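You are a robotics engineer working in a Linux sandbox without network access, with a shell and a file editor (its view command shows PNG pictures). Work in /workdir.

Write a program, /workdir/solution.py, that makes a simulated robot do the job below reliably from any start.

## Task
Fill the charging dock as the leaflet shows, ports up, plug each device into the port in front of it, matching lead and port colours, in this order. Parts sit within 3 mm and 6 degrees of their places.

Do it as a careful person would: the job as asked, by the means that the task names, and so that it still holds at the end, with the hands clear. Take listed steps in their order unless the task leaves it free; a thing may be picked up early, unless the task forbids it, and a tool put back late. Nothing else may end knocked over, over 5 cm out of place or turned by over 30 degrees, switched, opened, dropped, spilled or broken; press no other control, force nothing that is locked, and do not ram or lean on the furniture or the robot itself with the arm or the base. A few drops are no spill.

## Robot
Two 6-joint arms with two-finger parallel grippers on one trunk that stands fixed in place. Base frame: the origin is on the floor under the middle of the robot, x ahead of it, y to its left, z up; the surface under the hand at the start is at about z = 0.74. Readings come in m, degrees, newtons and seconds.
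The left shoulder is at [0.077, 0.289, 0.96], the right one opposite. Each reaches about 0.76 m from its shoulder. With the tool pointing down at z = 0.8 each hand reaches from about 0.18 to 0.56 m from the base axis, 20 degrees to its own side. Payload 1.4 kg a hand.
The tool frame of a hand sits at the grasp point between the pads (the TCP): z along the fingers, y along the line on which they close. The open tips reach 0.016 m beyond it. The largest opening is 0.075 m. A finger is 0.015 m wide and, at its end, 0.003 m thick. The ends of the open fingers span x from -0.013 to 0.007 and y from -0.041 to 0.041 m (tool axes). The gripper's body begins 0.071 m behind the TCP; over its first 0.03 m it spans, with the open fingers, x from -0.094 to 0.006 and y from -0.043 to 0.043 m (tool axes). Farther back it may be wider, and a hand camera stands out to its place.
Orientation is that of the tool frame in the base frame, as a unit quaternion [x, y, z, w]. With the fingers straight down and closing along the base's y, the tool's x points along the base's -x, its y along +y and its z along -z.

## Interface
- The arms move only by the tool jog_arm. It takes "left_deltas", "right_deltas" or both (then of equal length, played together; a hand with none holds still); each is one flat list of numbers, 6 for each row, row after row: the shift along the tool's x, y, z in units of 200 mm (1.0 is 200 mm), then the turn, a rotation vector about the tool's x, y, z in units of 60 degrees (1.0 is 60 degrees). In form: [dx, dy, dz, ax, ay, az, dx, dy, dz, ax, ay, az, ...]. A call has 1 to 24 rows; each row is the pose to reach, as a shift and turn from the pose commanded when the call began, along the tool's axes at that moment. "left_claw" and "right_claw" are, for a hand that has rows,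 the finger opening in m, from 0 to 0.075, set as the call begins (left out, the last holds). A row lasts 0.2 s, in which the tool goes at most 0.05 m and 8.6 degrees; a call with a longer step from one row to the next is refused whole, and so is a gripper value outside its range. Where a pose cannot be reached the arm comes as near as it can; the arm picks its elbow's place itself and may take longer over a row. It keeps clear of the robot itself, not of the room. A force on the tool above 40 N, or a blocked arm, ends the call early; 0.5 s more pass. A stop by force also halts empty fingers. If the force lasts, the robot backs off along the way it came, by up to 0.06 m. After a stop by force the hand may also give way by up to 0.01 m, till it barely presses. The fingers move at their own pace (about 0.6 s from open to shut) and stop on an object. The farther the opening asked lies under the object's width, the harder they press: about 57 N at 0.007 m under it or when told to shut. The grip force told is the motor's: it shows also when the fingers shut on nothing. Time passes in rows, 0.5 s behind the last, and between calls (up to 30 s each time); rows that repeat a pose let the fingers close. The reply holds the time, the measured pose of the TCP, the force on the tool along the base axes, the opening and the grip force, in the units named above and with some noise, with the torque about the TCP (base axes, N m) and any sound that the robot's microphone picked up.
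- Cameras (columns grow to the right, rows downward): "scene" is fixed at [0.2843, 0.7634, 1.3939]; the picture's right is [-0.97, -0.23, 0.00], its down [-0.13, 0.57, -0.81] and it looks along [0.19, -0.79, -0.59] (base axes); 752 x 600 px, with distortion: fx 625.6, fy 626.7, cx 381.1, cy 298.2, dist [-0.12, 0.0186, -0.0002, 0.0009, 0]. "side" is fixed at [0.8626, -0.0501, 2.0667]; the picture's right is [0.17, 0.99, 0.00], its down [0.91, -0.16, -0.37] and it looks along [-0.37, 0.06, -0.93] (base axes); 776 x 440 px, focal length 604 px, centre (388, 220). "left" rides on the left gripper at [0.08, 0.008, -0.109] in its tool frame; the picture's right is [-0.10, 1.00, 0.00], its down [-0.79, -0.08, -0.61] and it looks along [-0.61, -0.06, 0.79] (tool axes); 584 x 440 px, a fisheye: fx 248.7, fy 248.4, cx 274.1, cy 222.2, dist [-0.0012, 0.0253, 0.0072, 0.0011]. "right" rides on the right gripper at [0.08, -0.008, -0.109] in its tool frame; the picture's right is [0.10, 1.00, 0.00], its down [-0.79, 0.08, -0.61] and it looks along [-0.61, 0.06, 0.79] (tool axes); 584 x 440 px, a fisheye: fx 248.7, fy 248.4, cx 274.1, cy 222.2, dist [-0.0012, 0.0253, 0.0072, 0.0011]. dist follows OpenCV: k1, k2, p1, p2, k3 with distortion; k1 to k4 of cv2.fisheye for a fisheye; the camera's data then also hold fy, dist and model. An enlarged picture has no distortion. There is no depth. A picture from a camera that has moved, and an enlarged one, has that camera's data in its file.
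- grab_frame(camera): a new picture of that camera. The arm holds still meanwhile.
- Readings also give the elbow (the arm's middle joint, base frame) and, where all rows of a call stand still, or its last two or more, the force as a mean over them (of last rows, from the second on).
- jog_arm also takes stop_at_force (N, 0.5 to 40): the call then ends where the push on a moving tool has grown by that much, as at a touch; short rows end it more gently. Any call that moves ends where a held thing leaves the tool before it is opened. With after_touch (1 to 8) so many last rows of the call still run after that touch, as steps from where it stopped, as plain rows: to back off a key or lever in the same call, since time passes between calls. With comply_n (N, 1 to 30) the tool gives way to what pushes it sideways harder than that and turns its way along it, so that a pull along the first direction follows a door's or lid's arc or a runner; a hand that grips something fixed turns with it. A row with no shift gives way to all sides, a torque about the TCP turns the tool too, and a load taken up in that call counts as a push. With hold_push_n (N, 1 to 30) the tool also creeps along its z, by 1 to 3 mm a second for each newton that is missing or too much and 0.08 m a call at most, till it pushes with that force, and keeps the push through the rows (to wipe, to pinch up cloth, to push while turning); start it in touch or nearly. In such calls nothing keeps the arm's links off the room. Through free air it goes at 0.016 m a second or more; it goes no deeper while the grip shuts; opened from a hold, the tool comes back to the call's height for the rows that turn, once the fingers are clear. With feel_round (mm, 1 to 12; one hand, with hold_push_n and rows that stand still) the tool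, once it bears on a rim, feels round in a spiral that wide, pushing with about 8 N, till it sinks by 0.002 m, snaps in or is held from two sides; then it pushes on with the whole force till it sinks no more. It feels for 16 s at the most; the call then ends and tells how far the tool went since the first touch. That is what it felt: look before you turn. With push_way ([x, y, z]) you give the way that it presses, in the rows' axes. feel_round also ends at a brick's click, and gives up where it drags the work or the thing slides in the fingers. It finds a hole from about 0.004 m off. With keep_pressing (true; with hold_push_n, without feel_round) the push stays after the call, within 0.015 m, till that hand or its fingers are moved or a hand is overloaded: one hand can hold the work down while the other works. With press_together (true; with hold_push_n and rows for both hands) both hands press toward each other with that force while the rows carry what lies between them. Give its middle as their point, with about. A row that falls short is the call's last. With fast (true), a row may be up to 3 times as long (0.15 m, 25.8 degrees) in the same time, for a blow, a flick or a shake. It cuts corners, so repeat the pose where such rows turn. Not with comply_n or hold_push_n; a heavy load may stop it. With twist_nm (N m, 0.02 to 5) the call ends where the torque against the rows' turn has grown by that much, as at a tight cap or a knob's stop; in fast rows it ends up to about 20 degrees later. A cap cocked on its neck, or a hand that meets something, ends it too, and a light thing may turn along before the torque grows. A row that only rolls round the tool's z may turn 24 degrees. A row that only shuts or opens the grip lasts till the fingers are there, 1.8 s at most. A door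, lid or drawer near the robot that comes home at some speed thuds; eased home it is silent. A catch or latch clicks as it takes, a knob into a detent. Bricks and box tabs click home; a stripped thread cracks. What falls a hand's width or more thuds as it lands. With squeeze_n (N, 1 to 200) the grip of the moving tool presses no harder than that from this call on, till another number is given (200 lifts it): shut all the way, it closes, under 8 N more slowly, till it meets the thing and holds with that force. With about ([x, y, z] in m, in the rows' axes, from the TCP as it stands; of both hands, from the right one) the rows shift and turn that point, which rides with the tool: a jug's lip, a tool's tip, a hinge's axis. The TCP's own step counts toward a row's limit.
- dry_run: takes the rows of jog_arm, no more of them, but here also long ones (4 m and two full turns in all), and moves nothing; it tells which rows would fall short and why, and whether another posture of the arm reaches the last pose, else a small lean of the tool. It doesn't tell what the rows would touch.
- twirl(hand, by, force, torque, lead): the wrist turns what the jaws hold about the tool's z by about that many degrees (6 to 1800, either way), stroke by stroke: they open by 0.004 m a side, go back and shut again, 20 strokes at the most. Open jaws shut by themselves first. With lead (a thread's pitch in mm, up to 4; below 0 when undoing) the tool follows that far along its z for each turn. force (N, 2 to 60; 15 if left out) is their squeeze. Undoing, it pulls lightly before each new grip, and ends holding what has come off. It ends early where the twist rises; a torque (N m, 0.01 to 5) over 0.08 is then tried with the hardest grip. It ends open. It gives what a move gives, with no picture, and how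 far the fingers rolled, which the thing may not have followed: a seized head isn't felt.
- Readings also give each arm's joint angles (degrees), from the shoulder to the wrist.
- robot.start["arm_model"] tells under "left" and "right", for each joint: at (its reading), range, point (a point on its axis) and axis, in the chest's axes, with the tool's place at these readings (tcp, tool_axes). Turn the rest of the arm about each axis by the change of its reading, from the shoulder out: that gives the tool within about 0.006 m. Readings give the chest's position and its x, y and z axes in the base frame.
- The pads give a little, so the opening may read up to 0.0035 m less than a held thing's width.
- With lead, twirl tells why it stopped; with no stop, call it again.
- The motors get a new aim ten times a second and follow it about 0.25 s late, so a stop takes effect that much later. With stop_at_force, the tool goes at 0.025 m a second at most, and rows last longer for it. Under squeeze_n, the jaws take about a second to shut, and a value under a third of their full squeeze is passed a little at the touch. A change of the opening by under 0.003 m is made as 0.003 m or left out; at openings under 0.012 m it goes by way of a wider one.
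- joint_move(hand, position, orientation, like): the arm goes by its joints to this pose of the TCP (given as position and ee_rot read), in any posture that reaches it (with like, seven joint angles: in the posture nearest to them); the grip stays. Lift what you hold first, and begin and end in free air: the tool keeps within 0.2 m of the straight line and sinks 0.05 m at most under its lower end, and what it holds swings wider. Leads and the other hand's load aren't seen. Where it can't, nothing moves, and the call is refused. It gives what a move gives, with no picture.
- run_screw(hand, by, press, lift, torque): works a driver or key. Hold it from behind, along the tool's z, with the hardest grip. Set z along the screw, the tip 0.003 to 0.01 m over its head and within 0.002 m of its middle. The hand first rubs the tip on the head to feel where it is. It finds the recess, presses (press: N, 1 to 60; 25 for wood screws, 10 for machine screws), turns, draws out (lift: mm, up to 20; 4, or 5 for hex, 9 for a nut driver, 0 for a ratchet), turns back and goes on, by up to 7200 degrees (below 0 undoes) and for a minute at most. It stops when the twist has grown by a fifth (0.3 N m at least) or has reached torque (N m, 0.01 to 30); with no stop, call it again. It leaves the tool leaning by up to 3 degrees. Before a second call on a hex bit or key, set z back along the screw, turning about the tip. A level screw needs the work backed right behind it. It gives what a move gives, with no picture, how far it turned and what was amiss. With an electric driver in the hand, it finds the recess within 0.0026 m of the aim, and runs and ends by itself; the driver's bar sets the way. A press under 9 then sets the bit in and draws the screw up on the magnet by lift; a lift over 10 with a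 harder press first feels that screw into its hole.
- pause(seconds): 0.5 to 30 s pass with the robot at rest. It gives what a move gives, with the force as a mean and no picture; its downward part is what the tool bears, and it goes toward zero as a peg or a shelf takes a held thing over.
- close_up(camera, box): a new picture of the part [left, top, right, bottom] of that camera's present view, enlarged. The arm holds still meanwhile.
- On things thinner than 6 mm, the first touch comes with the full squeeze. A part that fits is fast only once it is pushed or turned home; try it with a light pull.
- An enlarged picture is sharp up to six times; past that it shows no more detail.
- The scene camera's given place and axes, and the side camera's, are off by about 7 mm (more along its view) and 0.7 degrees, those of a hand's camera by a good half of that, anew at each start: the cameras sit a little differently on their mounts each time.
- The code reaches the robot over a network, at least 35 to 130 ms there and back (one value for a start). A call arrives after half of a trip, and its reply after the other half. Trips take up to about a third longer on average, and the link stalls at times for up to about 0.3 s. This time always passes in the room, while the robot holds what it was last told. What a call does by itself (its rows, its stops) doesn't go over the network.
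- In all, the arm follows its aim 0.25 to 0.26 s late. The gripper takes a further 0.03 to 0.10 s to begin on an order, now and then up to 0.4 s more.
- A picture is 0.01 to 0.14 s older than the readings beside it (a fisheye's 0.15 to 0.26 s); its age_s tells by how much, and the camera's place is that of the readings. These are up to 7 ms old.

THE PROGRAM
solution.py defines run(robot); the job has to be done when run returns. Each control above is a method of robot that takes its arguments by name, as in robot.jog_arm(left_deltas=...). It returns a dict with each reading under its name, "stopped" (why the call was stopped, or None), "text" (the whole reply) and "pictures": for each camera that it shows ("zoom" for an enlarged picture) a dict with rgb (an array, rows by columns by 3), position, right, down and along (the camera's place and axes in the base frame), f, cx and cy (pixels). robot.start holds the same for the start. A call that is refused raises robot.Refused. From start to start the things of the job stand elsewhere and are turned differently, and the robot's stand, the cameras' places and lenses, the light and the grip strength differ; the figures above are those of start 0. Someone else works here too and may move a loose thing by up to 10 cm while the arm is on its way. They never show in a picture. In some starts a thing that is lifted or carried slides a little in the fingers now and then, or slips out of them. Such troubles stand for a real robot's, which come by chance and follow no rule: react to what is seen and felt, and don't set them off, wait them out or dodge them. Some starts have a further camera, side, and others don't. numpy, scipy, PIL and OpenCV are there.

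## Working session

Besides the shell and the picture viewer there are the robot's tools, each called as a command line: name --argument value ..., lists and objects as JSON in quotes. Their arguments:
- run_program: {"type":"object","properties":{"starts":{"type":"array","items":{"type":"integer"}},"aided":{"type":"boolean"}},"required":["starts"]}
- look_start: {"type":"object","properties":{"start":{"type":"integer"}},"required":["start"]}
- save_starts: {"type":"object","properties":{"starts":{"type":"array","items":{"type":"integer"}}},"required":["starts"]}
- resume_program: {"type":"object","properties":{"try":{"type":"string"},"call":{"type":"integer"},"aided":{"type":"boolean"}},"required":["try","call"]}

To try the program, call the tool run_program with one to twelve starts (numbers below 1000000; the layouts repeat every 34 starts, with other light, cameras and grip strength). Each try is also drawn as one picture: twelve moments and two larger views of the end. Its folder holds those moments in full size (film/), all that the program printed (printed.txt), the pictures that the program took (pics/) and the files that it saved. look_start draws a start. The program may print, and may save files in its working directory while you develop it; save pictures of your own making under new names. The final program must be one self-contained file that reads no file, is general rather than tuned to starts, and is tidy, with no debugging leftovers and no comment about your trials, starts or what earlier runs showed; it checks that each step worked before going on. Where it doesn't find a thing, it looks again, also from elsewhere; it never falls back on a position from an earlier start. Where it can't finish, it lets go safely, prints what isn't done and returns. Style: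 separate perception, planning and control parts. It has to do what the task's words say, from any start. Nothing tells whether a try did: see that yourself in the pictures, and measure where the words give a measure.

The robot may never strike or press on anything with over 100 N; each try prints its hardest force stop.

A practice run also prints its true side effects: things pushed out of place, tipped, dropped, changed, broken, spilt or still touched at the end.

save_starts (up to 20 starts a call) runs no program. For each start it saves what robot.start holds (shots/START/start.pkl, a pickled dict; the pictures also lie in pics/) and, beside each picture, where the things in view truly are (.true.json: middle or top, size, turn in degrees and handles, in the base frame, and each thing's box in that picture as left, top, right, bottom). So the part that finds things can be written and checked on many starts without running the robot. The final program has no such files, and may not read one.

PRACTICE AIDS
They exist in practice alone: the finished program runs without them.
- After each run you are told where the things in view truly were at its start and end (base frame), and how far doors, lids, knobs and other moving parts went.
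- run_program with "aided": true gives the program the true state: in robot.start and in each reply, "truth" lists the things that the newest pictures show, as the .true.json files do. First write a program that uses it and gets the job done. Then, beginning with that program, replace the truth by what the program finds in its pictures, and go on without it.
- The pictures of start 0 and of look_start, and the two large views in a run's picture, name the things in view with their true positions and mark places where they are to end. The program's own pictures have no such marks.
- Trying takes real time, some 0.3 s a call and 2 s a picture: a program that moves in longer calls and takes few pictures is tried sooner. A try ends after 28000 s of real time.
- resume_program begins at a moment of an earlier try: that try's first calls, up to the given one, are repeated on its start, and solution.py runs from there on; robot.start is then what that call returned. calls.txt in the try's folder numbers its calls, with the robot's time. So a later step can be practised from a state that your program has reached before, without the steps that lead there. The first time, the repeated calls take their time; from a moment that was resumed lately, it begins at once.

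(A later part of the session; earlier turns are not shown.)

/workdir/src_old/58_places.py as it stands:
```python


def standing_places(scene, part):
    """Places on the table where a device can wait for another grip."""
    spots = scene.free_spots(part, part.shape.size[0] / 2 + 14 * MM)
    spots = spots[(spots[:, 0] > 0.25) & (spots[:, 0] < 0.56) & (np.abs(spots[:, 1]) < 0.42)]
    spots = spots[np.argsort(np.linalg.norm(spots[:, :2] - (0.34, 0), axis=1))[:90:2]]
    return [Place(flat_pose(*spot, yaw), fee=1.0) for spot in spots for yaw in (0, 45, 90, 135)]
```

```bash
cd /workdir && cat src/54_plan.py src/56_grip.py src/58_places.py
```

```text
# ======================================================================
# Planning: keeping clear
# ======================================================================

@dataclass
class Load:
    """What a hand carries: points in the tool frame, a length of lead that hangs down, and where a lead is tied."""
    points: np.ndarray
    hanging: float = 0.0
    tether: np.ndarray = None
    leash: float = 0.0


NO_LOAD = Load(np.zeros((0, 3)))


def hand_spheres(openings):
    """Centres and radii of spheres that cover the hand at one or more openings, with least to spare at the fingertips."""
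    groups = []
    for z, opening in itertools.product((15.5, 11, 6, 0, -6, -12, -19, -27, -35, -44, -53, -62, -71), np.ravel(openings)):
        points = np.vstack(finger_section(z, opening, 3 + int((16 - z) / 12)))
        groups.append((points / MM, np.clip((10 - z) / 12, 0, 5)))
    groups += [(lattice((-80, -56, -32, -8), (-36, -12, 12, 36), [-86]), 22), (lattice([-44], [0], (-120, -150, -185)), 40),
               (lattice(range(0, 80, 13), (-5, 5), [-118]), 10), (lattice([87], (-9, 9), [-118]), 19)]
    return (np.vstack([points for points, _ in groups]) * MM,
            np.concatenate([np.full(len(points), radius) for points, radius in groups]) * MM)


class Planner:
    """Tests poses of one arm against the things around it and finds ways between them."""

    MARGIN = 16 * MM
    EFFORT = np.array([1.0, 0.8, 0.6, 0.5, 0.5, 0.35])

    def __init__(self, chain, calibration):
        self.chain, self.calibration = chain, calibration
        self.random = np.random.default_rng(0)

    def slack(self, tools):
        return self.chain.slack(self.calibration.reading_for(tools))

    def clearance(self, tools, solids, opening, load=NO_LOAD):
        """How far the arm and its load stay from the table and the solids, for a stack of poses."""
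        hand, radii = hand_spheres(opening)
        joints, axes, _ = self.chain.links(self.chain.solve(tools)[0])
        forearm = joints[:, 2:3] + np.linspace(0.4, 1, 4)[:, None] * (joints[:, 3:4] - joints[:, 2:3])
        motor = (tools @ self.chain.crossing)[:, None, :3] + 0.06 * self.chain.side * axes[:, 4:5]
        lead = tools[:, None, :3, 3] - np.arange(load.hanging - 0.025, 0, -0.02)[:, None] * Z
        centres = np.concatenate([apply(tools, np.vstack([hand, load.points])), forearm, motor, lead], 1)
        radii = np.r_[radii, np.zeros(len(load.points)), np.full(5, 0.047), np.full(lead.shape[1], 0.025)]
        radii = np.broadcast_to(radii, centres.shape[:2])
        room = centres[..., 2] - TABLE_Z - radii
        for solid in solids:
            low, high = solid.corners.min(0), solid.corners.max(0)
            near = np.maximum(low - centres, centres - high).max(-1) < radii + 2 * self.MARGIN
            room[near] = np.minimum(room[near], solid.distance(centres[near]) - radii[near])
        if load.tether is not None:
            room[:, 0] = np.minimum(room[:, 0], load.leash - np.linalg.norm(tools[:, :3, 3] - load.tether, axis=1))
        return np.minimum(room.min(1), 2 * self.MARGIN)

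    def sweep(self, start, goal, step, degrees):
        """Tool poses on the straight way between two sets of joint angles, without the first."""
        coarse = self.chain.forward(np.linspace(start, goal, 13))
        distance, angle = apart(coarse[:-1], coarse[1:])
        count = int(12 * max(distance.max() / step, angle.max() / degrees)) + 1
        return self.chain.forward(np.linspace(start, goal, count + 1)[1:])

    def route(self, start, goal, solids, opening, load=NO_LOAD):
        """Joint angles of the corners of a free way between two tool poses."""
        ends = np.array([start, goal])
        tight = self.clearance(ends, solids, opening, load)
        end_angles, end_slack = self.chain.solve(ends)[0], self.slack(ends).min()

        def free(a, b):
            tools = self.sweep(a, b, 12 * MM, 4.0)
            reach = [distance + 0.002 * angle for distance, angle in (apart(end, tools) for end in ends)]
            needed = np.minimum(self.MARGIN, np.min(tight[:, None] + 0.15 * np.array(reach), 0)) - 1.5 * MM
            return (self.slack(tools).min() > min(1.0, end_slack - 0.5)
                    and np.all(self.clearance(tools, solids, opening, load) > needed))

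        if self.slack(goal) < 0:
            raise Setback("a pose is out of reach")
        if free(*end_angles):
            return end_angles
        for scatter in (0.6, 1.0, 1.5, 1.5):
            nodes = np.vstack([end_angles, self.stopovers(ends, scatter, solids, opening, load)])
            cost = np.linalg.norm((nodes[:, None] - nodes) * self.EFFORT, axis=-1) + 8.0
            cost[0, 1] = cost[1, 0] = 0
            known = set()
            for _ in range(120):
                lengths, before = dijkstra(cost, indices=1, return_predecessors=True)
                if np.isinf(lengths[0]):
                    break
                path = [0]
                while path[-1] != 1:
                    path.append(before[path[-1]])
                for a, b in zip(path, path[1:]):
                    if (a, b) not in known and not free(nodes[a], nodes[b]):
                        cost[a, b] = cost[b, a] = 0
                        break
                    known.add((a, b))
                else:
                    return nodes[path]
        raise Setback("no free way for the arm")

    def stopovers(self, ends, scatter, solids, opening, load):
        """Free postures above both ends of a way and around its middle."""
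        lifts = lattice((0, -0.03, -0.07), [0], (0.025, 0.05, 0.09, 0.14))
        above = np.concatenate([shifted(end, lifts) for end in ends])
        a, b = self.chain.solve(ends)[0]
        angles = a + self.random.random((260, 1)) * (b - a)
        angles += scatter * (self.random.normal(size=(260, 6)) * (8, 12, 14, 18, 10, 18) + (0, -10, 0, -8, 0, 0))
        tools = np.concatenate([above, self.chain.forward(np.clip(angles, *self.chain.limits.T))])
        tools = tools[self.slack(tools) > 3]
        return self.chain.solve(tools[self.clearance(tools, solids, opening, load) > self.MARGIN][:70])[0]

    def viewpoints(self, target, distances, solids, opening, elevation):
        """Free tool poses from which the camera looks down on a point, ahead of the fingers."""
        count = 2500
        draw = lambda low, high: self.random.uniform(low, high, count)
        bearing = np.degrees(np.arctan2(*(target - self.chain.root)[1::-1]))
        rotations = turn(Z, bearing) @ turn(X, draw(-30, 30)) @ hand_rotation(draw(-85, 85) - 0.4 * bearing, draw(-20, 55))
        sights = dot(rotations, (turn(-Y, draw(-2, 22)) @ Z)[:, None])
        eyes = target - sights * draw(*distances)[:, None]
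        tools = pose(eyes - rotations @ self.calibration.mount[:3, 3], rotations)
        tools = tools[(self.slack(tools) > 7) & (-sights[:, 2] > np.sin(np.radians(elevation)))][:400]
        return tools[self.clearance(tools, solids, opening) > self.MARGIN] if len(tools) else tools


# ======================================================================
# Planning: grips and the way of a part to its goal
# ======================================================================

PAD = np.array([0, 0, 8 * MM])
FINGERTIP = np.array([(-5, 0, 15.5), (6, 0, 15.5)]) * MM
HALF_TURNS = pose(rotation=turn(Z, np.array([0.0, 180.0])))
STAND_OFF = 35 * MM
GRIP_PLAYS, RELEASE_PLAY = (16 * MM, 7 * MM), 7 * MM
PINCH_OPENING = 13 * MM


@dataclass
class Grip:
    """The tool's pose in a part's frame, and the part's width between the pads."""
    tool: np.ndarray
    width: float
    fee: float = 0.0

    def opening(self, play):
        return min(self.width + play, WIDE_OPEN)

    def closed_at(self, tool):
        """The grip that results when the fingers close at another pose, and square the part up between them."""
        closing = self.tool[:3, 1]
        pad = apply(tool, PAD)
        rotation = spin(np.cross(tool[:3, 1], closing)) @ tool[:3, :3]
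        return replace(self, tool=pose(pad - closing * (pad @ closing) - rotation @ PAD, rotation))


def grips_of(shape, standing):
    """Grips on a part's upper end, and on its middle if it doesn't stand. The steep ones take it when it lies."""
    tilts = (0, 25, 53) if shape.is_plug else (-45, -25, -12, 0, 10, 20, 30, 40, 53)
    tilts += () if standing else (-135, -112, -90, -68, 70, 90, 110, 127)
    grips = []
    for yaw, tilt in itertools.product((0, 90, 180, 270), tilts):
        rotation, forward = hand_rotation(yaw, tilt), turn(Z, yaw) @ X * np.sign(tilt)
        height = shape.size[2] - min(14 * MM, 0.35 * shape.size[2]) if abs(tilt) < 60 else shape.body.centre[2]
        point = height * Z - rotation @ PAD
        if abs(tilt) > 42:
            beyond = np.max((point + FINGERTIP @ rotation.T) @ forward) - np.abs(forward) @ shape.size / 2 + 1.2 * MM
            point = point - max(beyond, 0) * forward
        edgewise = yaw % 180 == 90
        fee = 1.5 * edgewise + 0.5 * (tilt < 0) + (abs(tilt - 15) / 50 if abs(tilt) < 60 else abs(abs(tilt) - 90) / 80)
        grips.append(Grip(pose(point, rotation), shape.size[1 - edgewise], fee))
    return grips


def way_out(frames, tools):
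    """The direction in which open fingers leave a part: backward if it stands, upward if it lies."""
    closing = tools[..., :3, 1]
    return np.where(np.abs(frames[..., 2, 2:3]) > 0.8, -tools[..., :3, 2], unit(Z - closing * closing[..., 2:]))


class Itinerary:
    """The cheapest chain of grips, and of up to `relays` stopovers, by which the arms bring a part to a goal."""

    MOVE_FEE = 4.0

    def __init__(self, part, goals, stopovers, relays, planners, obstacles):
        self.part, self.planners, self.obstacles = part, planners, obstacles
        self.places = goals + stopovers
        self.ways = list(itertools.product(range(len(planners)), grips_of(part.shape, part.standing)))
        self.fees = np.array([place.fee for place in self.places])
        self.to_go = np.where(np.arange(len(self.places)) < len(goals), self.fees, np.inf)
        self.known_efforts = np.full((len(self.ways), len(self.places)), np.nan)
        for _ in range(relays):
            for way, onward in enumerate([self.onward(way) for way in range(len(self.ways))]):
                better = self.fees + onward < self.to_go
                self.to_go[better] = np.minimum(self.to_go[better], self.fees[better] + self.efforts(way, better) + onward)

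    def efforts(self, way, chosen):
        """The efforts of one hand and grip at some of the places."""
        missing = np.flatnonzero(chosen & np.isnan(self.known_efforts[way]))
        if len(missing):
            self.known_efforts[way, missing] = self.efforts_at([self.places[k] for k in missing], *self.ways[way], RELEASE_PLAY).min(1)
        return self.known_efforts[way, chosen]

    def onward(self, way):
        """What is left to pay once the part is held by one hand and grip."""
        useful = np.isfinite(self.to_go)
        return self.MOVE_FEE + np.min(self.efforts(way, useful) + self.to_go[useful], initial=np.inf)

    def efforts_at(self, places, hand, grip, play):
        """How awkward a grip is at each place, either way round; infinite where it can't be done."""
        planner = self.planners[hand]
        frames = np.array([place.frame for place in places])[:, None] @ HALF_TURNS
        rises = np.array([place.depth + 25 * MM for place in places])[:, None, None] * Z
        tools = frames @ grip.tool
        poses = np.array([tools, shifted(tools, rises), shifted(tools, STAND_OFF * way_out(frames, tools))])
        steep = tools[..., 2, 2] < np.array([[-0.5 if place.depth else 0] for place in places])
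        slack, hopeful = np.zeros(tools.shape[:2]), steep & (planner.chain.slack(tools) > -15)
        if hopeful.any():
            slack[hopeful] = planner.slack(poses[:, hopeful]).min(0)
        efforts, reached = np.full(slack.shape, np.inf), slack > 3
        if reached.any():
            room = planner.clearance(poses[:, reached].reshape(-1, 4, 4), self.obstacles, (grip.width, grip.opening(play)))
            room = np.maximum(room.reshape(3, -1).min(0), 0) / MM
            eyes = (tools[reached] @ planner.calibration.mount)[:, :3, 3]
            hidden = ~in_sight(eyes, (frames[..., :3, 3] + rises - 22 * MM * Z)[reached], self.obstacles, 0.0)
            efforts[reached] = np.where(room > 0.3, grip.fee + 8 / slack[reached] + 2 / (1 + room) + hidden, np.inf)
        return efforts

    def best_grip(self):
        """The cost of the whole way from where the part is, and the hand, grip and play to begin it with."""
        here, best = [Place(self.part.frame, self.part.depth)], (np.inf, None, None, None)
        for (way, (hand, grip)), play in itertools.product(enumerate(self.ways), GRIP_PLAYS):
            costs = self.efforts_at(here, hand, grip, play)[0] + 12 * MM / play
            if costs.min() + self.MOVE_FEE < best[0] and costs.min() + self.onward(way) < best[0]:
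                best = costs.min() + self.onward(way), hand, Grip(HALF_TURNS[costs.argmin()] @ grip.tool, grip.width), play
        return best

    def best_place(self, hand, grip):
        """The cost of the rest of the way with the part held in some grip, the next place, and its pose there."""
        costs = self.efforts_at(self.places, hand, grip, RELEASE_PLAY) + np.minimum(self.to_go, 100 + self.fees)[:, None]
        index, half_turn = np.unravel_index(costs.argmin(), costs.shape)
        return costs.min(), self.places[index], self.places[index].frame @ HALF_TURNS[half_turn]


def table_places(part, stances, spots, yaws):
    """Places where a part rests on the table."""
    return [Place(frame, fee=1.0) for stance in stances for spot in spots for frame in resting(part.shape, stance, spot, yaws)]


def spots_near(scene, part, point, count):
    """The free spots, handy for the arms, that are nearest to a point and have room for a part."""
    spots = scene.free_spots(part, part.shape.size[0 if part.standing else 2] / 2 + 14 * MM)
    spots = spots[(spots[:, 0] > 0.24) & (spots[:, 0] < 0.56) & (np.abs(spots[:, 1]) < 0.46)]
    return spots[np.argsort(np.linalg.norm(spots[:, :2] - point, axis=1))[:2 * count:2]]


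def stopovers(scene, part, goals):
    """Places where a part can wait for another grip."""
    shape, places = part.shape, []
    if shape.is_plug:
        return table_places(part, LYING[1:], spots_near(scene, part, scene.lead_of(part).waiting_spot, 8), np.arange(0, 360, 30.0))
    if shape is DIVIDER:
        places = scene.empty(scene.slots + scene.rack_slots[1:])
    elif shape is DEVICES[0]:
        places = scene.empty(scene.rack_slots[:1])
    elif shape.has_port:
        places = table_places(part, STANDING, spots_near(scene, part, (0.34, 0), 45), np.arange(0, 180, 45.0))
    if not part.standing:
        places += table_places(part, LYING, spots_near(scene, part, (0.34, 0), 40)[::4], np.arange(0, 360, 30.0))
    return [place for place in places if place not in goals]


def aside_places(scene, part, points):
    """Places on the table where a device stands well away from some points."""
    spots = spots_near(scene, part, (0.34, 0.3), 200)
    away = np.linalg.norm(spots[:, None, :2] - np.array(points)[:, :2], axis=-1).min(1)
    return table_places(part, STANDING, spots[away > min(0.24, away.max() - 0.04)][:30], np.arange(0, 180, 45.0))


def ways_to_lay(scene, lead, planner, load, tilt):
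    """Free ways to lay down a hanging lead so that its plugs end near the waiting spot and point to the right."""
    drops = np.arange(load.hanging + 0.035, 0.01, -8 * MM)
    course = drops[:, None] * Z + np.maximum(load.hanging - drops, 0)[:, None] * scene.dock[:3, 1]
    for shift, lean in itertools.product(lattice((0, -0.03, 0.02), (-0.02, -0.05, -0.09), [0]), (tilt, 25, 10)):
        rotation = hand_rotation(yaw_of(scene.dock), lean)
        tools = pose(np.r_[lead.waiting_spot, TABLE_Z] + shift + course - rotation @ FINGERTIP.mean(0), rotation)
        room = planner.clearance(tools[:1], scene.solids(), PINCH_OPENING, load)
        if planner.slack(tools).min() > 3 and min(room[0], planner.clearance(tools, scene.solids(), PINCH_OPENING).min()) > 5 * MM:
            yield tools


def touching(spots, rotations):
    """Tool poses in which the lowest corner of the shut fingertips touches the table at some spots."""
    corners = np.vstack([FINGERTIP + 3 * MM * Y, FINGERTIP - 3 * MM * Y]) @ rotations.swapaxes(1, 2)
    weights = corners[..., 2:] < corners[..., 2:].min(1, keepdims=True) + 0.1 * MM
    return pose(spots * (1, 1, 0) + TABLE_Z * Z - np.sum(weights * corners, 1) / weights.sum(1), rotations)


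def tugs(scene, lead, planner, points, yaws):
    """Ways to take a lead by its cord and lay it down anew, the best first: pinch, lift, load and laying."""
    nearest, tether = lead.distance_to_tips(points), lead.tether()
    index, half_turn, tilt = lattice(range(len(points)), (0, 180), (-15, 0, 15, 30, 40, 45, 49)).astype(int).T
    tools = touching(points[index], hand_rotation(yaws[index] + half_turn, tilt))
    hanging = LEAD_LENGTH - nearest[index] - 0.015 if tether is None else nearest[index] + 0.01
    outward = (points[index] - planner.chain.root) * (1, 1, 0)
    inward = unit(outward) * np.minimum(0.57 - np.linalg.norm(outward, axis=1, keepdims=True), 0)
    lifted = shifted(tools, inward + (hanging[:, None] + 0.035) * Z)
    slack = np.minimum(planner.slack(tools), planner.slack(lifted))
    room = planner.clearance(shifted(tools, 6 * MM * Z), scene.solids(), PINCH_OPENING)
    costs = np.abs(hanging - (0.17 if tether is None else 0.1)) / 0.02 + np.abs(tilt) / 40 + 8 / np.maximum(slack, 1)
    for k in np.argsort(costs):
        if slack[k] > 3 and room[k] > 4 * MM:
            load = replace(NO_LOAD, hanging=hanging[k], tether=tether, leash=LEAD_LENGTH - 0.02 - hanging[k])
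            yield from ((tools[k], lifted[k], load, laying) for laying in ways_to_lay(scene, lead, planner, load, tilt[k]))


def rakes(scene, lead, planner, points, yaws):
    """Strokes of the shut fingers that draw a far cord closer, the best first."""
    index, roll, tilt = lattice(range(len(points)), (0, -45, 45, -80, 80), (30, 40, 48, 55, 60)).astype(int).T
    outward = unit((points[index] - planner.chain.root) * (1, 1, 0))
    bearings = np.degrees(np.arctan2(outward[:, 1], outward[:, 0]))
    tools = touching(points[index] + 0.013 * outward, hand_rotation(bearings, tilt) @ turn(Z, roll))
    usable = (np.abs(wrap(yaws[index] - bearings, 180)) > 45) & (planner.slack(tools) > 3) & (points[index, 0] > 0.55)
    for k in np.argsort(tilt / 20 + np.abs(roll) / 90 - lead.distance_to_tips(points)[index] / 0.025):
        stroke = shifted(tools[k], -np.arange(0, 0.085, 0.005)[:, None] * outward[k])
        if usable[k] and planner.clearance(shifted(stroke, 6 * MM * Z), scene.solids(*scene.plugs), 0.0).min() > 4 * MM:
            yield stroke
```

```bash
cd /workdir && cat src/70_arm.py src/72_eyes.py
```

```text
# ======================================================================
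# Control: one arm
# ======================================================================

ROW_UNITS = np.r_[[0.2] * 3, [np.radians(60)] * 3]


class Arm:
    """Moves one arm to true poses and takes pictures with its camera.

    `offset` is what the calibration was last seen to miss; it fades as the hand goes elsewhere.
    """

    MOST_TRIM = spreads(5, 1.5)

    def __init__(self, robot, name, chain):
        self.robot, self.name, self.chain = robot, name, chain
        self.lens = View(robot.start["pictures"][name])
        self.calibration = Calibration(chain, inverse(chain.tool) @ self.lens.told)
        self.planner = Planner(chain, self.calibration)
        self.table = self.lens.table
        self.take(robot.start)
        self.command = self.reading
        self.load = NO_LOAD
        self.offset, self.trim = np.zeros(6), np.zeros(6)

    def take(self, reply):
        rotation = Rotation.from_quat(reply[f"{self.name}_ee_rot"]).as_matrix()
        self.reading = pose(reply[f"{self.name}_position"], rotation)
        self.opening = float(np.clip(reply[f"{self.name}_width"], 0, WIDE_OPEN))
        self.force = np.array(reply[f"{self.name}_ft_force"])

    @property
    def tool(self):
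        """Where the tool truly is."""
        return nudged(self.calibration.true_tool(self.reading), self.offset)

    @property
    def aim(self):
        """Where the tool would be if nothing held it back."""
        return nudged(self.calibration.true_tool(self.command), self.offset)

    def solids(self):
        """The arm as it stands, for telling what it hides."""
        joints = self.calibration.bent(self.calibration.posture(self.reading))[0]
        bones = [joints[0], *joints[1:4], (self.tool @ self.chain.crossing)[:3]]
        rods = [Solid.rod(start, end, 0.1) for start, end in zip(bones, bones[1:])]
        return rods + [solid.placed(self.tool) for solid in [*gripper_solids(self.opening), *WRIST_SOLIDS]]

    def play(self, tools, rest=1, claw=None, **options):
        """Runs through true poses, one a row. Tells whether it got to the end; a hard knock is a setback."""
        tools = np.concatenate([tools] + [tools[-1:]] * rest) @ inverse(nudged(np.eye(4), self.offset))
        readings = self.calibration.reading_for(tools)
        if claw is not None:
            options[f"{self.name}_claw"] = float(np.clip(claw, 0, WIDE_OPEN))
        for rows in np.array_split(readings, -(-len(readings) // 24)):
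            deltas = (gap(self.command, rows) / ROW_UNITS).ravel().tolist()
            try:
                reply = self.robot.jog_arm(**{f"{self.name}_deltas": deltas}, **options)
            except self.robot.Refused as refusal:
                raise Setback(f"the {self.name} arm refused a move: {refusal}") from None
            self.take(reply)
            self.command = rows[-1]
            if reply["stopped"] or "out of reach" in reply["text"]:
                self.command = self.reading
                if reply["stopped"] and "as much as was asked" in reply["stopped"]:
                    return False
                raise Setback(f"the {self.name} arm was stopped: {reply['stopped'] or 'out of reach'}")
        return True

    def slide(self, tool, step=12 * MM, **options):
        """Goes straight to a pose."""
        return self.play(line(self.aim, tool, step), **options)

    def travel(self, tool, solids, pace=1.0):
        """Goes to a pose by a free way."""
        corners = self.planner.route(self.aim, tool, solids, self.opening, self.load)
        legs = [self.planner.sweep(a, b, pace * 42 * MM, pace * 7.5) for a, b in zip(corners, corners[1:])]
        rows = np.concatenate([np.concatenate([leg, leg[-1:]]) for leg in legs])
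        distances, angles = apart(self.aim, rows)
        offsets = np.minimum.accumulate(np.exp(-(distances / 0.12) ** 2 - (angles / 45) ** 2))[:, None] * self.offset
        self.offset, self.trim = offsets[-1], np.zeros(6)
        self.play(nudged(rows, self.offset - offsets))
        distance, angle = apart(self.command, self.reading)
        if distance > 4 * MM or angle > 0.8:
            self.command = self.reading
            self.slide(tool)

    def settle(self, tool, swing_degrees=1.0):
        """Goes to a pose close by, rocks the joints' friction off there and makes up for any sag."""
        rocking = ((-1) ** np.arange(9) * np.linspace(1, 0, 9))[:, None] * spreads(0, swing_degrees)
        for _ in range(2):
            self.play(np.concatenate([line(self.aim, tool, 6 * MM), nudged(tool, rocking)]), rest=0)
            lag = gap(self.command, self.reading)
            if np.all(np.abs(lag) < spreads(1.5, 0.5)):
                return
            trim = np.clip(self.trim + 0.8 * lag, -self.MOST_TRIM, self.MOST_TRIM)
            self.command, self.trim = nudged(self.command, trim - self.trim), trim

    def set_fingers(self, opening, **options):
        self.play(self.aim[None], rest=3, claw=opening, **options)

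    def reopen(self, opening, solids):
        """Changes the opening of empty fingers, first rising till they have the room."""
        if abs(opening - self.opening) > 3 * MM:
            tools = shifted(self.aim, lattice((0, -0.03), [0], (0, 0.025, 0.05, 0.09)))
            room = np.min([self.planner.clearance(tools, solids, width) for width in np.linspace(self.opening, opening, 7)], 0)
            best = np.where(self.planner.slack(tools) > 2, np.minimum(room, 7 * MM), -1).argmax()
            if best:
                self.travel(tools[best], solids)
            self.set_fingers(opening)

    def rise(self, solids):
        """Goes up, and a little back if it must, till the hand is well clear."""
        tools = shifted(self.aim, lattice((0, -0.03), [0], np.arange(0, 0.17, 0.02)))
        room = np.minimum(self.planner.clearance(tools, solids, self.opening, self.load), Planner.MARGIN)
        best = np.where(self.planner.slack(tools) > 2, room, -1).argmax()
        if best:
            self.slide(tools[best], 20 * MM)

    def posed(self, picture):
        view = View(picture, self.table)
        self.reading = view.told @ inverse(self.calibration.nominal_mount)
        view.frame = self.tool @ self.calibration.mount
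        view.blockers = [solid.placed(self.tool) for solid in gripper_solids(self.opening)]
        return view

    def trust(self, view):
        """Takes the hand's pose from a view of its camera that has been set right."""
        self.offset = gap(self.calibration.true_tool(self.reading), view.frame @ inverse(self.calibration.mount))
        view.blockers = [solid.placed(self.tool) for solid in gripper_solids(self.opening)]

    def glance(self):
        """A wide picture."""
        return self.posed(self.robot.grab_frame(camera=self.name)["pictures"][self.name])

    def look(self, points, margin=6):
        """A close picture of some points, as far as the camera covers them."""
        self.lens.frame = self.tool @ self.calibration.mount
        box = self.lens.box_around(points, margin)
        return self.posed(self.robot.close_up(camera=self.name, box=box)["pictures"]["zoom"])

    def lens_at(self, tool):
        """The wide camera as it would be at a pose, for telling what it would see."""
        self.lens.frame = tool @ self.calibration.mount
        self.lens.blockers = [solid.placed(tool) for solid in gripper_solids(self.opening)]
        return self.lens

# ======================================================================
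# Control: looking
# ======================================================================

KINDRED = {"grey": "white"}
DOCK_PATTERN = lattice((-0.06, 0.05), (-0.11, 0.11), [0])


class FixedCamera:
    """A camera of the room."""

    def __init__(self, robot, name, arms):
        self.robot, self.name, self.arms = robot, name, arms
        self.lens = View(robot.start["pictures"][name])
        self.error = np.eye(4)

    def posed(self, picture):
        view = View(picture, self.lens.table)
        view.frame = self.error @ view.told
        view.blockers = self.ready().blockers
        return view

    def ready(self):
        """The camera as it is now, for telling what it would see."""
        self.lens.frame = self.error @ self.lens.told
        self.lens.blockers = [solid for arm in self.arms for solid in arm.solids()]
        return self.lens

    def glance(self):
        return self.posed(self.robot.grab_frame(camera=self.name)["pictures"][self.name])

    def look(self, points, margin=6):
        box = self.ready().box_around(points, margin)
        return self.posed(self.robot.close_up(camera=self.name, box=box)["pictures"]["zoom"])

    def register(self, dock):
        """Corrects the camera's pose by the dock."""
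        view = self.look(apply(dock, DOCK_PATTERN), 25)
        model = DOCK_EDGES.placed(inverse(view.frame) @ dock)
        seen = search_dock(view)[1]
        start = view.frame if seen is None else seen @ inverse(dock) @ view.frame
        fit = fit_pose([view], lambda *_: model, view.frame, spreads([8, 8, 12], 1.0), (7 * MM, *FINE_REACHES), start)
        print("register", self.name, fit.support, gap(view.frame, fit.frame) * U)
        if fit.support > 0.35:
            self.error = view.frame @ inverse(fit.frame) @ self.error


class Eyes:
    """Brings cameras to bear on things, and keeps them calibrated."""

    def __init__(self, robot, arms, scene):
        self.arms, self.scene = arms, scene
        self.fixed = [FixedCamera(robot, name, arms) for name in ("scene", "side") if name in robot.start["pictures"]]

    def park(self, arm):
        rest = pose((0.24, arm.chain.side * 0.52, 0.99), hand_rotation(arm.chain.side * 30, 10))
        if apart(arm.tool, rest)[0] > 0.04:
            if not self.scene.surveyed:
                arm.rise(self.scene.obstacles())
            arm.travel(rest, self.scene.obstacles())

    def call(self, arm):
        """Clears the table for one arm."""
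        for other in self.arms:
            if other is not arm:
                self.park(other)

    def dock_in(self, view):
        """The dock's fit in a view, without any guess."""
        score, frame = search_dock(view)
        if score < 0.9:
            return Fit(frame, np.zeros((6, 6)), 0.0, 0)
        return fit_pose([view], lambda *_: DOCK_EDGES, frame, spreads([15, 15, 1], [0.3, 0.3, 4]), (6 * MM, *FINE_REACHES[:3]))

    def find_dock(self):
        def views():
            yield from (camera.glance() for camera in self.fixed)
            for arm, y in itertools.product(self.arms[::-1], (-0.1, 0.1, -0.3)):
                yield from (arm.glance() for _ in self.tour(arm, np.array([0.48, y, TABLE_Z]), (0.3, 0.42), 50, 1))

        for view in views():
            fit = self.dock_in(view)
            if fit.support > 0.5:
                self.scene.set_dock(flat_pose(*fit.frame[:2, 3], TABLE_Z + DOCK_SIZE[2], yaw_of(fit.frame)))
                return
        raise Setback("the dock is nowhere to be seen")

    def tour(self, arm, target, distances, elevation, count, subject=()):
        """Brings a hand's camera to look at a point, time after time, from sides that differ as much as they can."""
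        obstacles = self.scene.obstacles()
        tools = arm.planner.viewpoints(target, distances, obstacles, arm.opening, elevation)
        eyes = (tools @ arm.calibration.mount)[:, :3, 3]
        clear = in_sight(target, eyes, self.scene.solids(*subject), -MM)
        if not clear.any():
            return
        self.call(arm)
        tools, sights = tools[clear], unit(eyes[clear] - target)
        angles = arm.chain.solve(tools)[0] * Planner.EFFORT
        effort = lambda: np.linalg.norm(angles - arm.chain.solve(arm.tool)[0] * Planner.EFFORT, axis=-1)
        traits = np.c_[sights, angles / 120]
        chosen = [np.argmin(effort() / 400 - sights[:, 2])]
        while len(chosen) < min(count, len(tools)):
            chosen.append(np.linalg.norm(traits[:, None] - traits[chosen], axis=-1).min(1).argmax())
        while chosen:
            tool = tools[chosen.pop(0)]
            if arm.planner.slack(tool) > 2:
                arm.travel(tool, obstacles)
                yield
            chosen.sort(key=effort().__getitem__)

    def seat_camera(self, arm):
        """Measures how the camera sits on the hand, by the fingers."""
        for opening in (0.02, WIDE_OPEN):
            arm.set_fingers(opening)
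            view = arm.look(apply(arm.tool, lattice([0.007], np.array([-1, 1]) * (opening / 2 + 0.012), (0.02, -0.035))))
            view.frame, view.blockers = np.eye(4), []
            fit = fit_pose([view], lambda *_: finger_edges(arm.opening), inverse(arm.calibration.mount),
                           spreads(5, 0.6), (8 * MM, 6 * MM, *FINE_REACHES))
            if fit.support > 0.6:
                carry = adjoint(inverse(fit.frame))
                arm.calibration.add_seat(inverse(fit.frame), carry.T @ fit.information @ carry)

    def sight_dock(self, arm):
        """Learns where the hand truly is from one picture of the dock."""
        dock = self.scene.dock
        view = arm.look(apply(dock, DOCK_PATTERN), 15)
        starts = (search_dock(view, rise * MM)[1] for rise in (0, 10, -10, 20, -20))
        for start in itertools.chain([dock], starts):
            fit = fit_pose([view], lambda *_: DOCK_EDGES, dock, spreads(30, 8), (6 * MM, *FINE_REACHES), start)
            if fit.support > 0.62:
                print("sight", round(fit.support, 2), gap(dock, fit.frame) * U)
                arm.calibration.add_sighting(arm.reading, dock @ inverse(fit.frame) @ view.frame, dock, fit.information)
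                return
        print("sight failed")

    def calibrate(self, arm):
        self.seat_camera(arm)
        target = self.scene.dock[:3, 3] + 0.02 * Z + 0.04 * arm.chain.side * Y
        for count in (8, 4, 4):
            for _ in self.tour(arm, target, (0.22, 0.34), 30, count):
                self.sight_dock(arm)
            if len(arm.calibration.sightings) >= 6:
                return
        raise Setback(f"the {arm.name} hand's camera does not make out the dock")

    def overview(self, arms):
        """Wide pictures from above of the table before some arms."""
        views = []
        for arm in sorted(arms, key=lambda arm: abs(arm.tool[1, 3])):
            arm.rise(self.scene.obstacles())
            for x, y in ((0.36, 0.0), (0.52, 0.1), (0.52, 0.35), (0.33, 0.35)):
                target = np.array([x, y * arm.chain.side, TABLE_Z + 0.04])
                views += [arm.glance() for _ in self.tour(arm, target, (0.28, 0.42), 48, 1, self.scene.parts)]
        self.park(arm)
        views += [camera.glance() for camera in self.fixed]
        return views

    def evidence(self, views, part):
        others = [other for other in self.scene.parts if other is not part and other.frame is not None]
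        tint = part.shape.body.tint
        alike = [other.solid for other in others if KINDRED.get(other.shape.body.tint, other.shape.body.tint) == KINDRED.get(tint, tint)]
        alike += [Solid.box(lead.port.frame @ pose(lead.port.depth * Z), RING_SIZE) for lead in self.scene.leads if lead.colour == tint]
        veils = ("grey", "black") if part is self.scene.rack else ()
        return [Evidence(view, tint, self.scene.solids(part), alike + ROBOT_STAND, veils) for view in views]

    def find_rack(self, views):
        """Finds the rack, and by what stands in it which way round it is."""
        scene = self.scene
        found = search(RACK, self.evidence(views, scene.rack), (*TABLE_AREA[0], TABLE_Z + 6 * MM),
                       (*TABLE_AREA[1], TABLE_Z + RACK.size[2]), STANDING)
        if not found or found[0][0] < 0.15:
            raise Setback("the rack is nowhere to be seen")
        contents = {part: part.place.seat for part in scene.within(scene.rack_slots)}
        frames = found[0][1] @ HALF_TURNS
        scores = sum((agreement(part.shape, frames @ seat, self.evidence(views, part), 4 * MM)
                      for part, seat in contents.items() if part.shape is not DIVIDER), np.zeros(2))
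        members = [(RACK, np.eye(4))] + [(part.shape, seat) for part, seat in contents.items()]

        def model(view, frame):
            solids = [shape.solid(frame @ seat) for shape, seat in members]
            return Edges.join([shape_edges(shape, view, frame @ seat, solids[:k] + solids[k + 1:] + scene.solids()).placed(seat)
                               for k, (shape, seat) in enumerate(members)])

        fit = fit_pose(views, model, frames[scores.argmax()], spreads([8, 8, 0.1], [0.01, 0.01, 3]), (9 * MM, 6 * MM, 4 * MM, 3 * MM))
        print("rack", round(found[0][0], 2), round(fit.support, 2), fit.frame[:3, 3] * 1000, yaw_of(fit.frame))
        scene.set_rack(fit.frame)

    def likely_poses(self, views, part):
        """Searches the whole table for a part, first as it would stand, then in any pose. Gives merits and poses."""
        evidence, shape, found = self.evidence(views, part), part.shape, []
        corners = (*TABLE_AREA[0], TABLE_Z + 3 * MM), (*TABLE_AREA[1], TABLE_Z + shape.size[2])
        for stances in (STANDING, LYING)[shape is DIVIDER:]:
            for score, frame, _ in search(shape, evidence, *corners, stances, tumbling=stances is LYING):
                fit = fit_part(views, shape, frame, pose(apply(frame, shape.body.centre)), spreads([6, 6, 0.5], [0.3, 0.3, 8]),
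                               self.scene.solids(part), WIDE_REACHES[1:4])
                found.append((score + fit.support * min(fit.count / 300, 1), fit.frame))
            found.sort(key=lambda entry: -entry[0])
            if found and found[0][0] > 0.9:
                break
        print("find", shape.name, [(round(f[0], 2), f[1][:3, 3] * 1000) for f in found[:3]])
        return found

    def find(self, views, part):
        for merit, frame in self.likely_poses(views, part)[:4]:
            part.frame = frame
            if (merit > 0.9 and part.standing) or self.confirm(part, 3):
                return
        part.frame = None
        raise Setback(f"the {part.shape.name} is nowhere to be seen")

    def survey(self):
        """Finds the rack and all dividers and devices that are not in the dock."""
        scene = self.scene
        views = self.overview(self.arms)
        loose = [part for part in scene.devices[::-1] + scene.dividers if not part.depth]
        for part in [scene.rack, *loose, *scene.within(scene.rack_slots)]:
            part.frame = None
        self.find_rack(views)
        for part in loose:
            self.find(views, part)
        for view in views[::-1]:
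            scene.note_bare(view)
        scene.surveyed = True

    def close_views(self, target, half_width, count):
        """Close pictures, from above and from several sides, of what lies around a point."""
        for arm in sorted(self.arms, key=lambda arm: arm.chain.side * (0.1 - target[1])):
            around = target + CUBE * (2 * half_width, 2 * half_width, 0.02)
            views = [arm.look(around) for _ in self.tour(arm, target, half_width + np.array([0.13, 0.23]), 52, count, self.scene.plugs)]
            if views:
                return views
        return []

    def identify_plugs(self, lead, spot):
        """Takes a close look at a spot, and tells apart the missing plugs of a lead that are there."""
        views, options = self.close_views(spot, 0.055, 2), []
        for plug in (plug for plug in lead.loose_plugs if plug.frame is None and views):
            options += [(*option, plug) for option in plug_poses(plug.shape, views, self.evidence(views, plug), spot, self.scene.solids())]
        for merit, frame, plug in sorted(options, key=lambda option: -option[0]):
            others = [other.middle for other, _ in lead.ends if other.frame is not None]
            if merit > 1.0 and plug.frame is None and all(np.linalg.norm(apply(frame, plug.shape.body.centre) - other) > 11 * MM for other in others):
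                plug.frame = frame
                print("  plug", plug.shape.name, round(merit, 2), frame[:3, 3] * 1000, frame[:3, 2], frame[2, 0].round(2))
                for view in views: NOTES.append(("fit", view.call, plug.shape.name, frame))

    def find_plugs(self, lead):
        """Searches for a lead's loose plugs: before the dock, then before the right arm, then everywhere."""
        lead.stir()
        sweeps = (lambda: self.close_views(np.r_[lead.waiting_spot + (0.04, -0.04), TABLE_Z], 0.16, 3),
                  lambda: self.overview(self.arms[1:]), lambda: self.overview(self.arms))
        for sweep in sweeps[not lead.handled:]:
            views, looked_at = sweep(), []
            for view in views[::-1]:
                self.scene.note_bare(view)
            for spot in blobs(lead.narrow.shape, self.evidence(views, lead.loose_plugs[0]), (*TABLE_AREA[0], TABLE_Z + 4 * MM),
                              (*TABLE_AREA[1], TABLE_Z + 0.07), 5):
                if all(np.linalg.norm(spot - other) > 0.03 for other in looked_at):
                    looked_at.append(spot)
                    print("  spot", lead.colour, spot * 1000)
                    self.identify_plugs(lead, spot)
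                if all(plug.frame is not None for plug in lead.loose_plugs):
                    return
        if all(plug.frame is None for plug in lead.loose_plugs):
            raise Setback(f"the {lead.colour} lead is nowhere to be seen")

    def find_cord(self, lead):
        """Points at which a lead's cord lies free on the table behind its loose plugs, and its direction there."""
        behind = [plug.middle + 0.09 * unit(plug.frame[:3, 2] * (1, 1, 0)) for plug in lead.loose_plugs if plug.frame is not None]
        middle = np.r_[np.mean(behind, 0)[:2], TABLE_Z]
        views = self.close_views(middle, 0.11, 3)
        if not views:
            raise Setback(f"the {lead.colour} lead is out of sight")
        points, yaws = cord_points(views, lead.colour, middle - 0.13, middle + 0.13, self.scene.solids())
        behind_plugs = lead.distance_to_tips(points) > 0.055
        return points[behind_plugs], yaws[behind_plugs]

    def anchored(self, view, place, others, shift_mm):
        return anchor(view, self.scene.landmarks(place, view), others, shift_mm)

    def side_views(self, shape, frame, place):
        """Pictures from those cameras of the room that see a part's lower half and what it is to go into."""
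        scene, skin = self.scene, shape.skin()
        points, views = apply(frame, skin), []
        for camera in self.fixed:
            if camera.ready().sees(points[skin[:, 2] < 0.5 * shape.size[2]], scene.solids()).mean() > 0.5:
                view = camera.look(points, 20)
                if self.anchored(view, place, [*scene.solids(place.host), shape.solid(frame)], 2.0):
                    views.append(view)
        return views

    def measure(self, arm, part, shift_mm=6.0):
        """Takes a close look at a part that isn't held, and updates its pose. Tells whether it was seen."""
        scene, shape, place = self.scene, part.shape, part.place
        others = scene.solids(part)
        view = arm.look(apply(part.frame, shape.skin()), 22 if part.depth else 12)
        pivot, prior = pose(part.middle), spreads([shift_mm, shift_mm, 2.5], [0.6, 0.6, shift_mm])
        slack = prior * 1.5 if place or part.standing else spreads(1.5 * shift_mm, 8)
        if part.depth and self.anchored(view, place, scene.solids(place.host), min(shift_mm, 4.0)):
            arm.trust(view)
            pivot, prior = place.frame @ pose(place.depth / 2 * Z), spreads([0.6, 0.6, 2.0 if shape.is_plug else 0.4], [2.5, 1.0, 1.0])
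            slack = spreads([1, 1, 3], [4, 5, 2])
        fit = best_fit([view], shape, part.frame, pivot, prior, slack, others, 0.62 if part.depth and not shape.is_plug else 0.86)
        share = colour_share([view], shape, fit.frame, others)
        print("  measure", shape.name, round(fit.support, 2), fit.count, round(share, 2), gap(part.frame, fit.frame) * U)
        NOTES.append(("fit", view.call, shape.name, fit.frame))
        if fit.support < (0.72 if share < 0.4 else 0.55) or fit.count < 25:
            return False
        part.frame = port_up(view, shape, fit.frame, others) if shape.has_port else fit.frame
        return True

    def confirm(self, part, looks=1):
        """Measures a part from wherever it can be seen well. Tells whether it is there."""
        seen, target = 0, apply(part.frame, (0, 0, 0.8 * part.shape.size[2]))
        for arm in sorted(self.arms, key=lambda arm: np.linalg.norm(arm.tool[:3, 3] - target)):
            for _ in self.tour(arm, target, (0.17, 0.3), 35, 3, [part]):
                seen += self.measure(arm, part)
                if seen >= looks:
                    return True
        return seen > 0

    def insist(self, part):
        """It is a setback if a part is not to be seen from anywhere at the place where it should be."""
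        if not self.confirm(part):
            part.frame = part.place = None
            raise Setback(f"the {part.shape.name} is not where it was")

    def gauge(self, hold, place=None):
        """Measures how a part sits in the hand and, near a deep place, where the hand is."""
        scene, arm, shape = self.scene, hold.arm, hold.part.shape
        others = scene.solids()
        views = [arm.look(apply(hold.frame, shape.skin()), 22)]
        if place is not None and place.depth:
            if self.anchored(views[0], place, [*scene.solids(place.host), shape.solid(hold.frame)], 3.0):
                arm.trust(views[0])
            views += self.side_views(shape, hold.frame, place)
        prior = spreads([1.5, 0.4, 1.5], [0.8, 2, 0.8]) if len(views) > 1 else spreads([0.5, 0.4, 0.5], [0.8, 0.6, 0.8])
        fit = best_fit(views, shape, hold.frame, arm.tool @ pose(PAD), prior, spreads([4, 0.5, 4], [1, 9, 1]), others,
                       0.8 if len(views) > 1 else 0.6)
        share = colour_share(views[:1], shape, fit.frame, others)
        print("  gauge", shape.name, len(views), round(fit.support, 2), fit.count, round(share, 2), gap(hold.frame, fit.frame) * U)
        for view in views: NOTES.append(("fit", view.call, shape.name, fit.frame))
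        if fit.support < (0.6 if share < 0.35 else 0.45):
            raise Setback(f"the {shape.name} is not in the hand as it should be")
        hold.grip = Grip(inverse(fit.frame) @ arm.tool, hold.grip.width)
        arm.load = replace(arm.load, points=apply(inverse(hold.grip.tool), shape.skin()))
```

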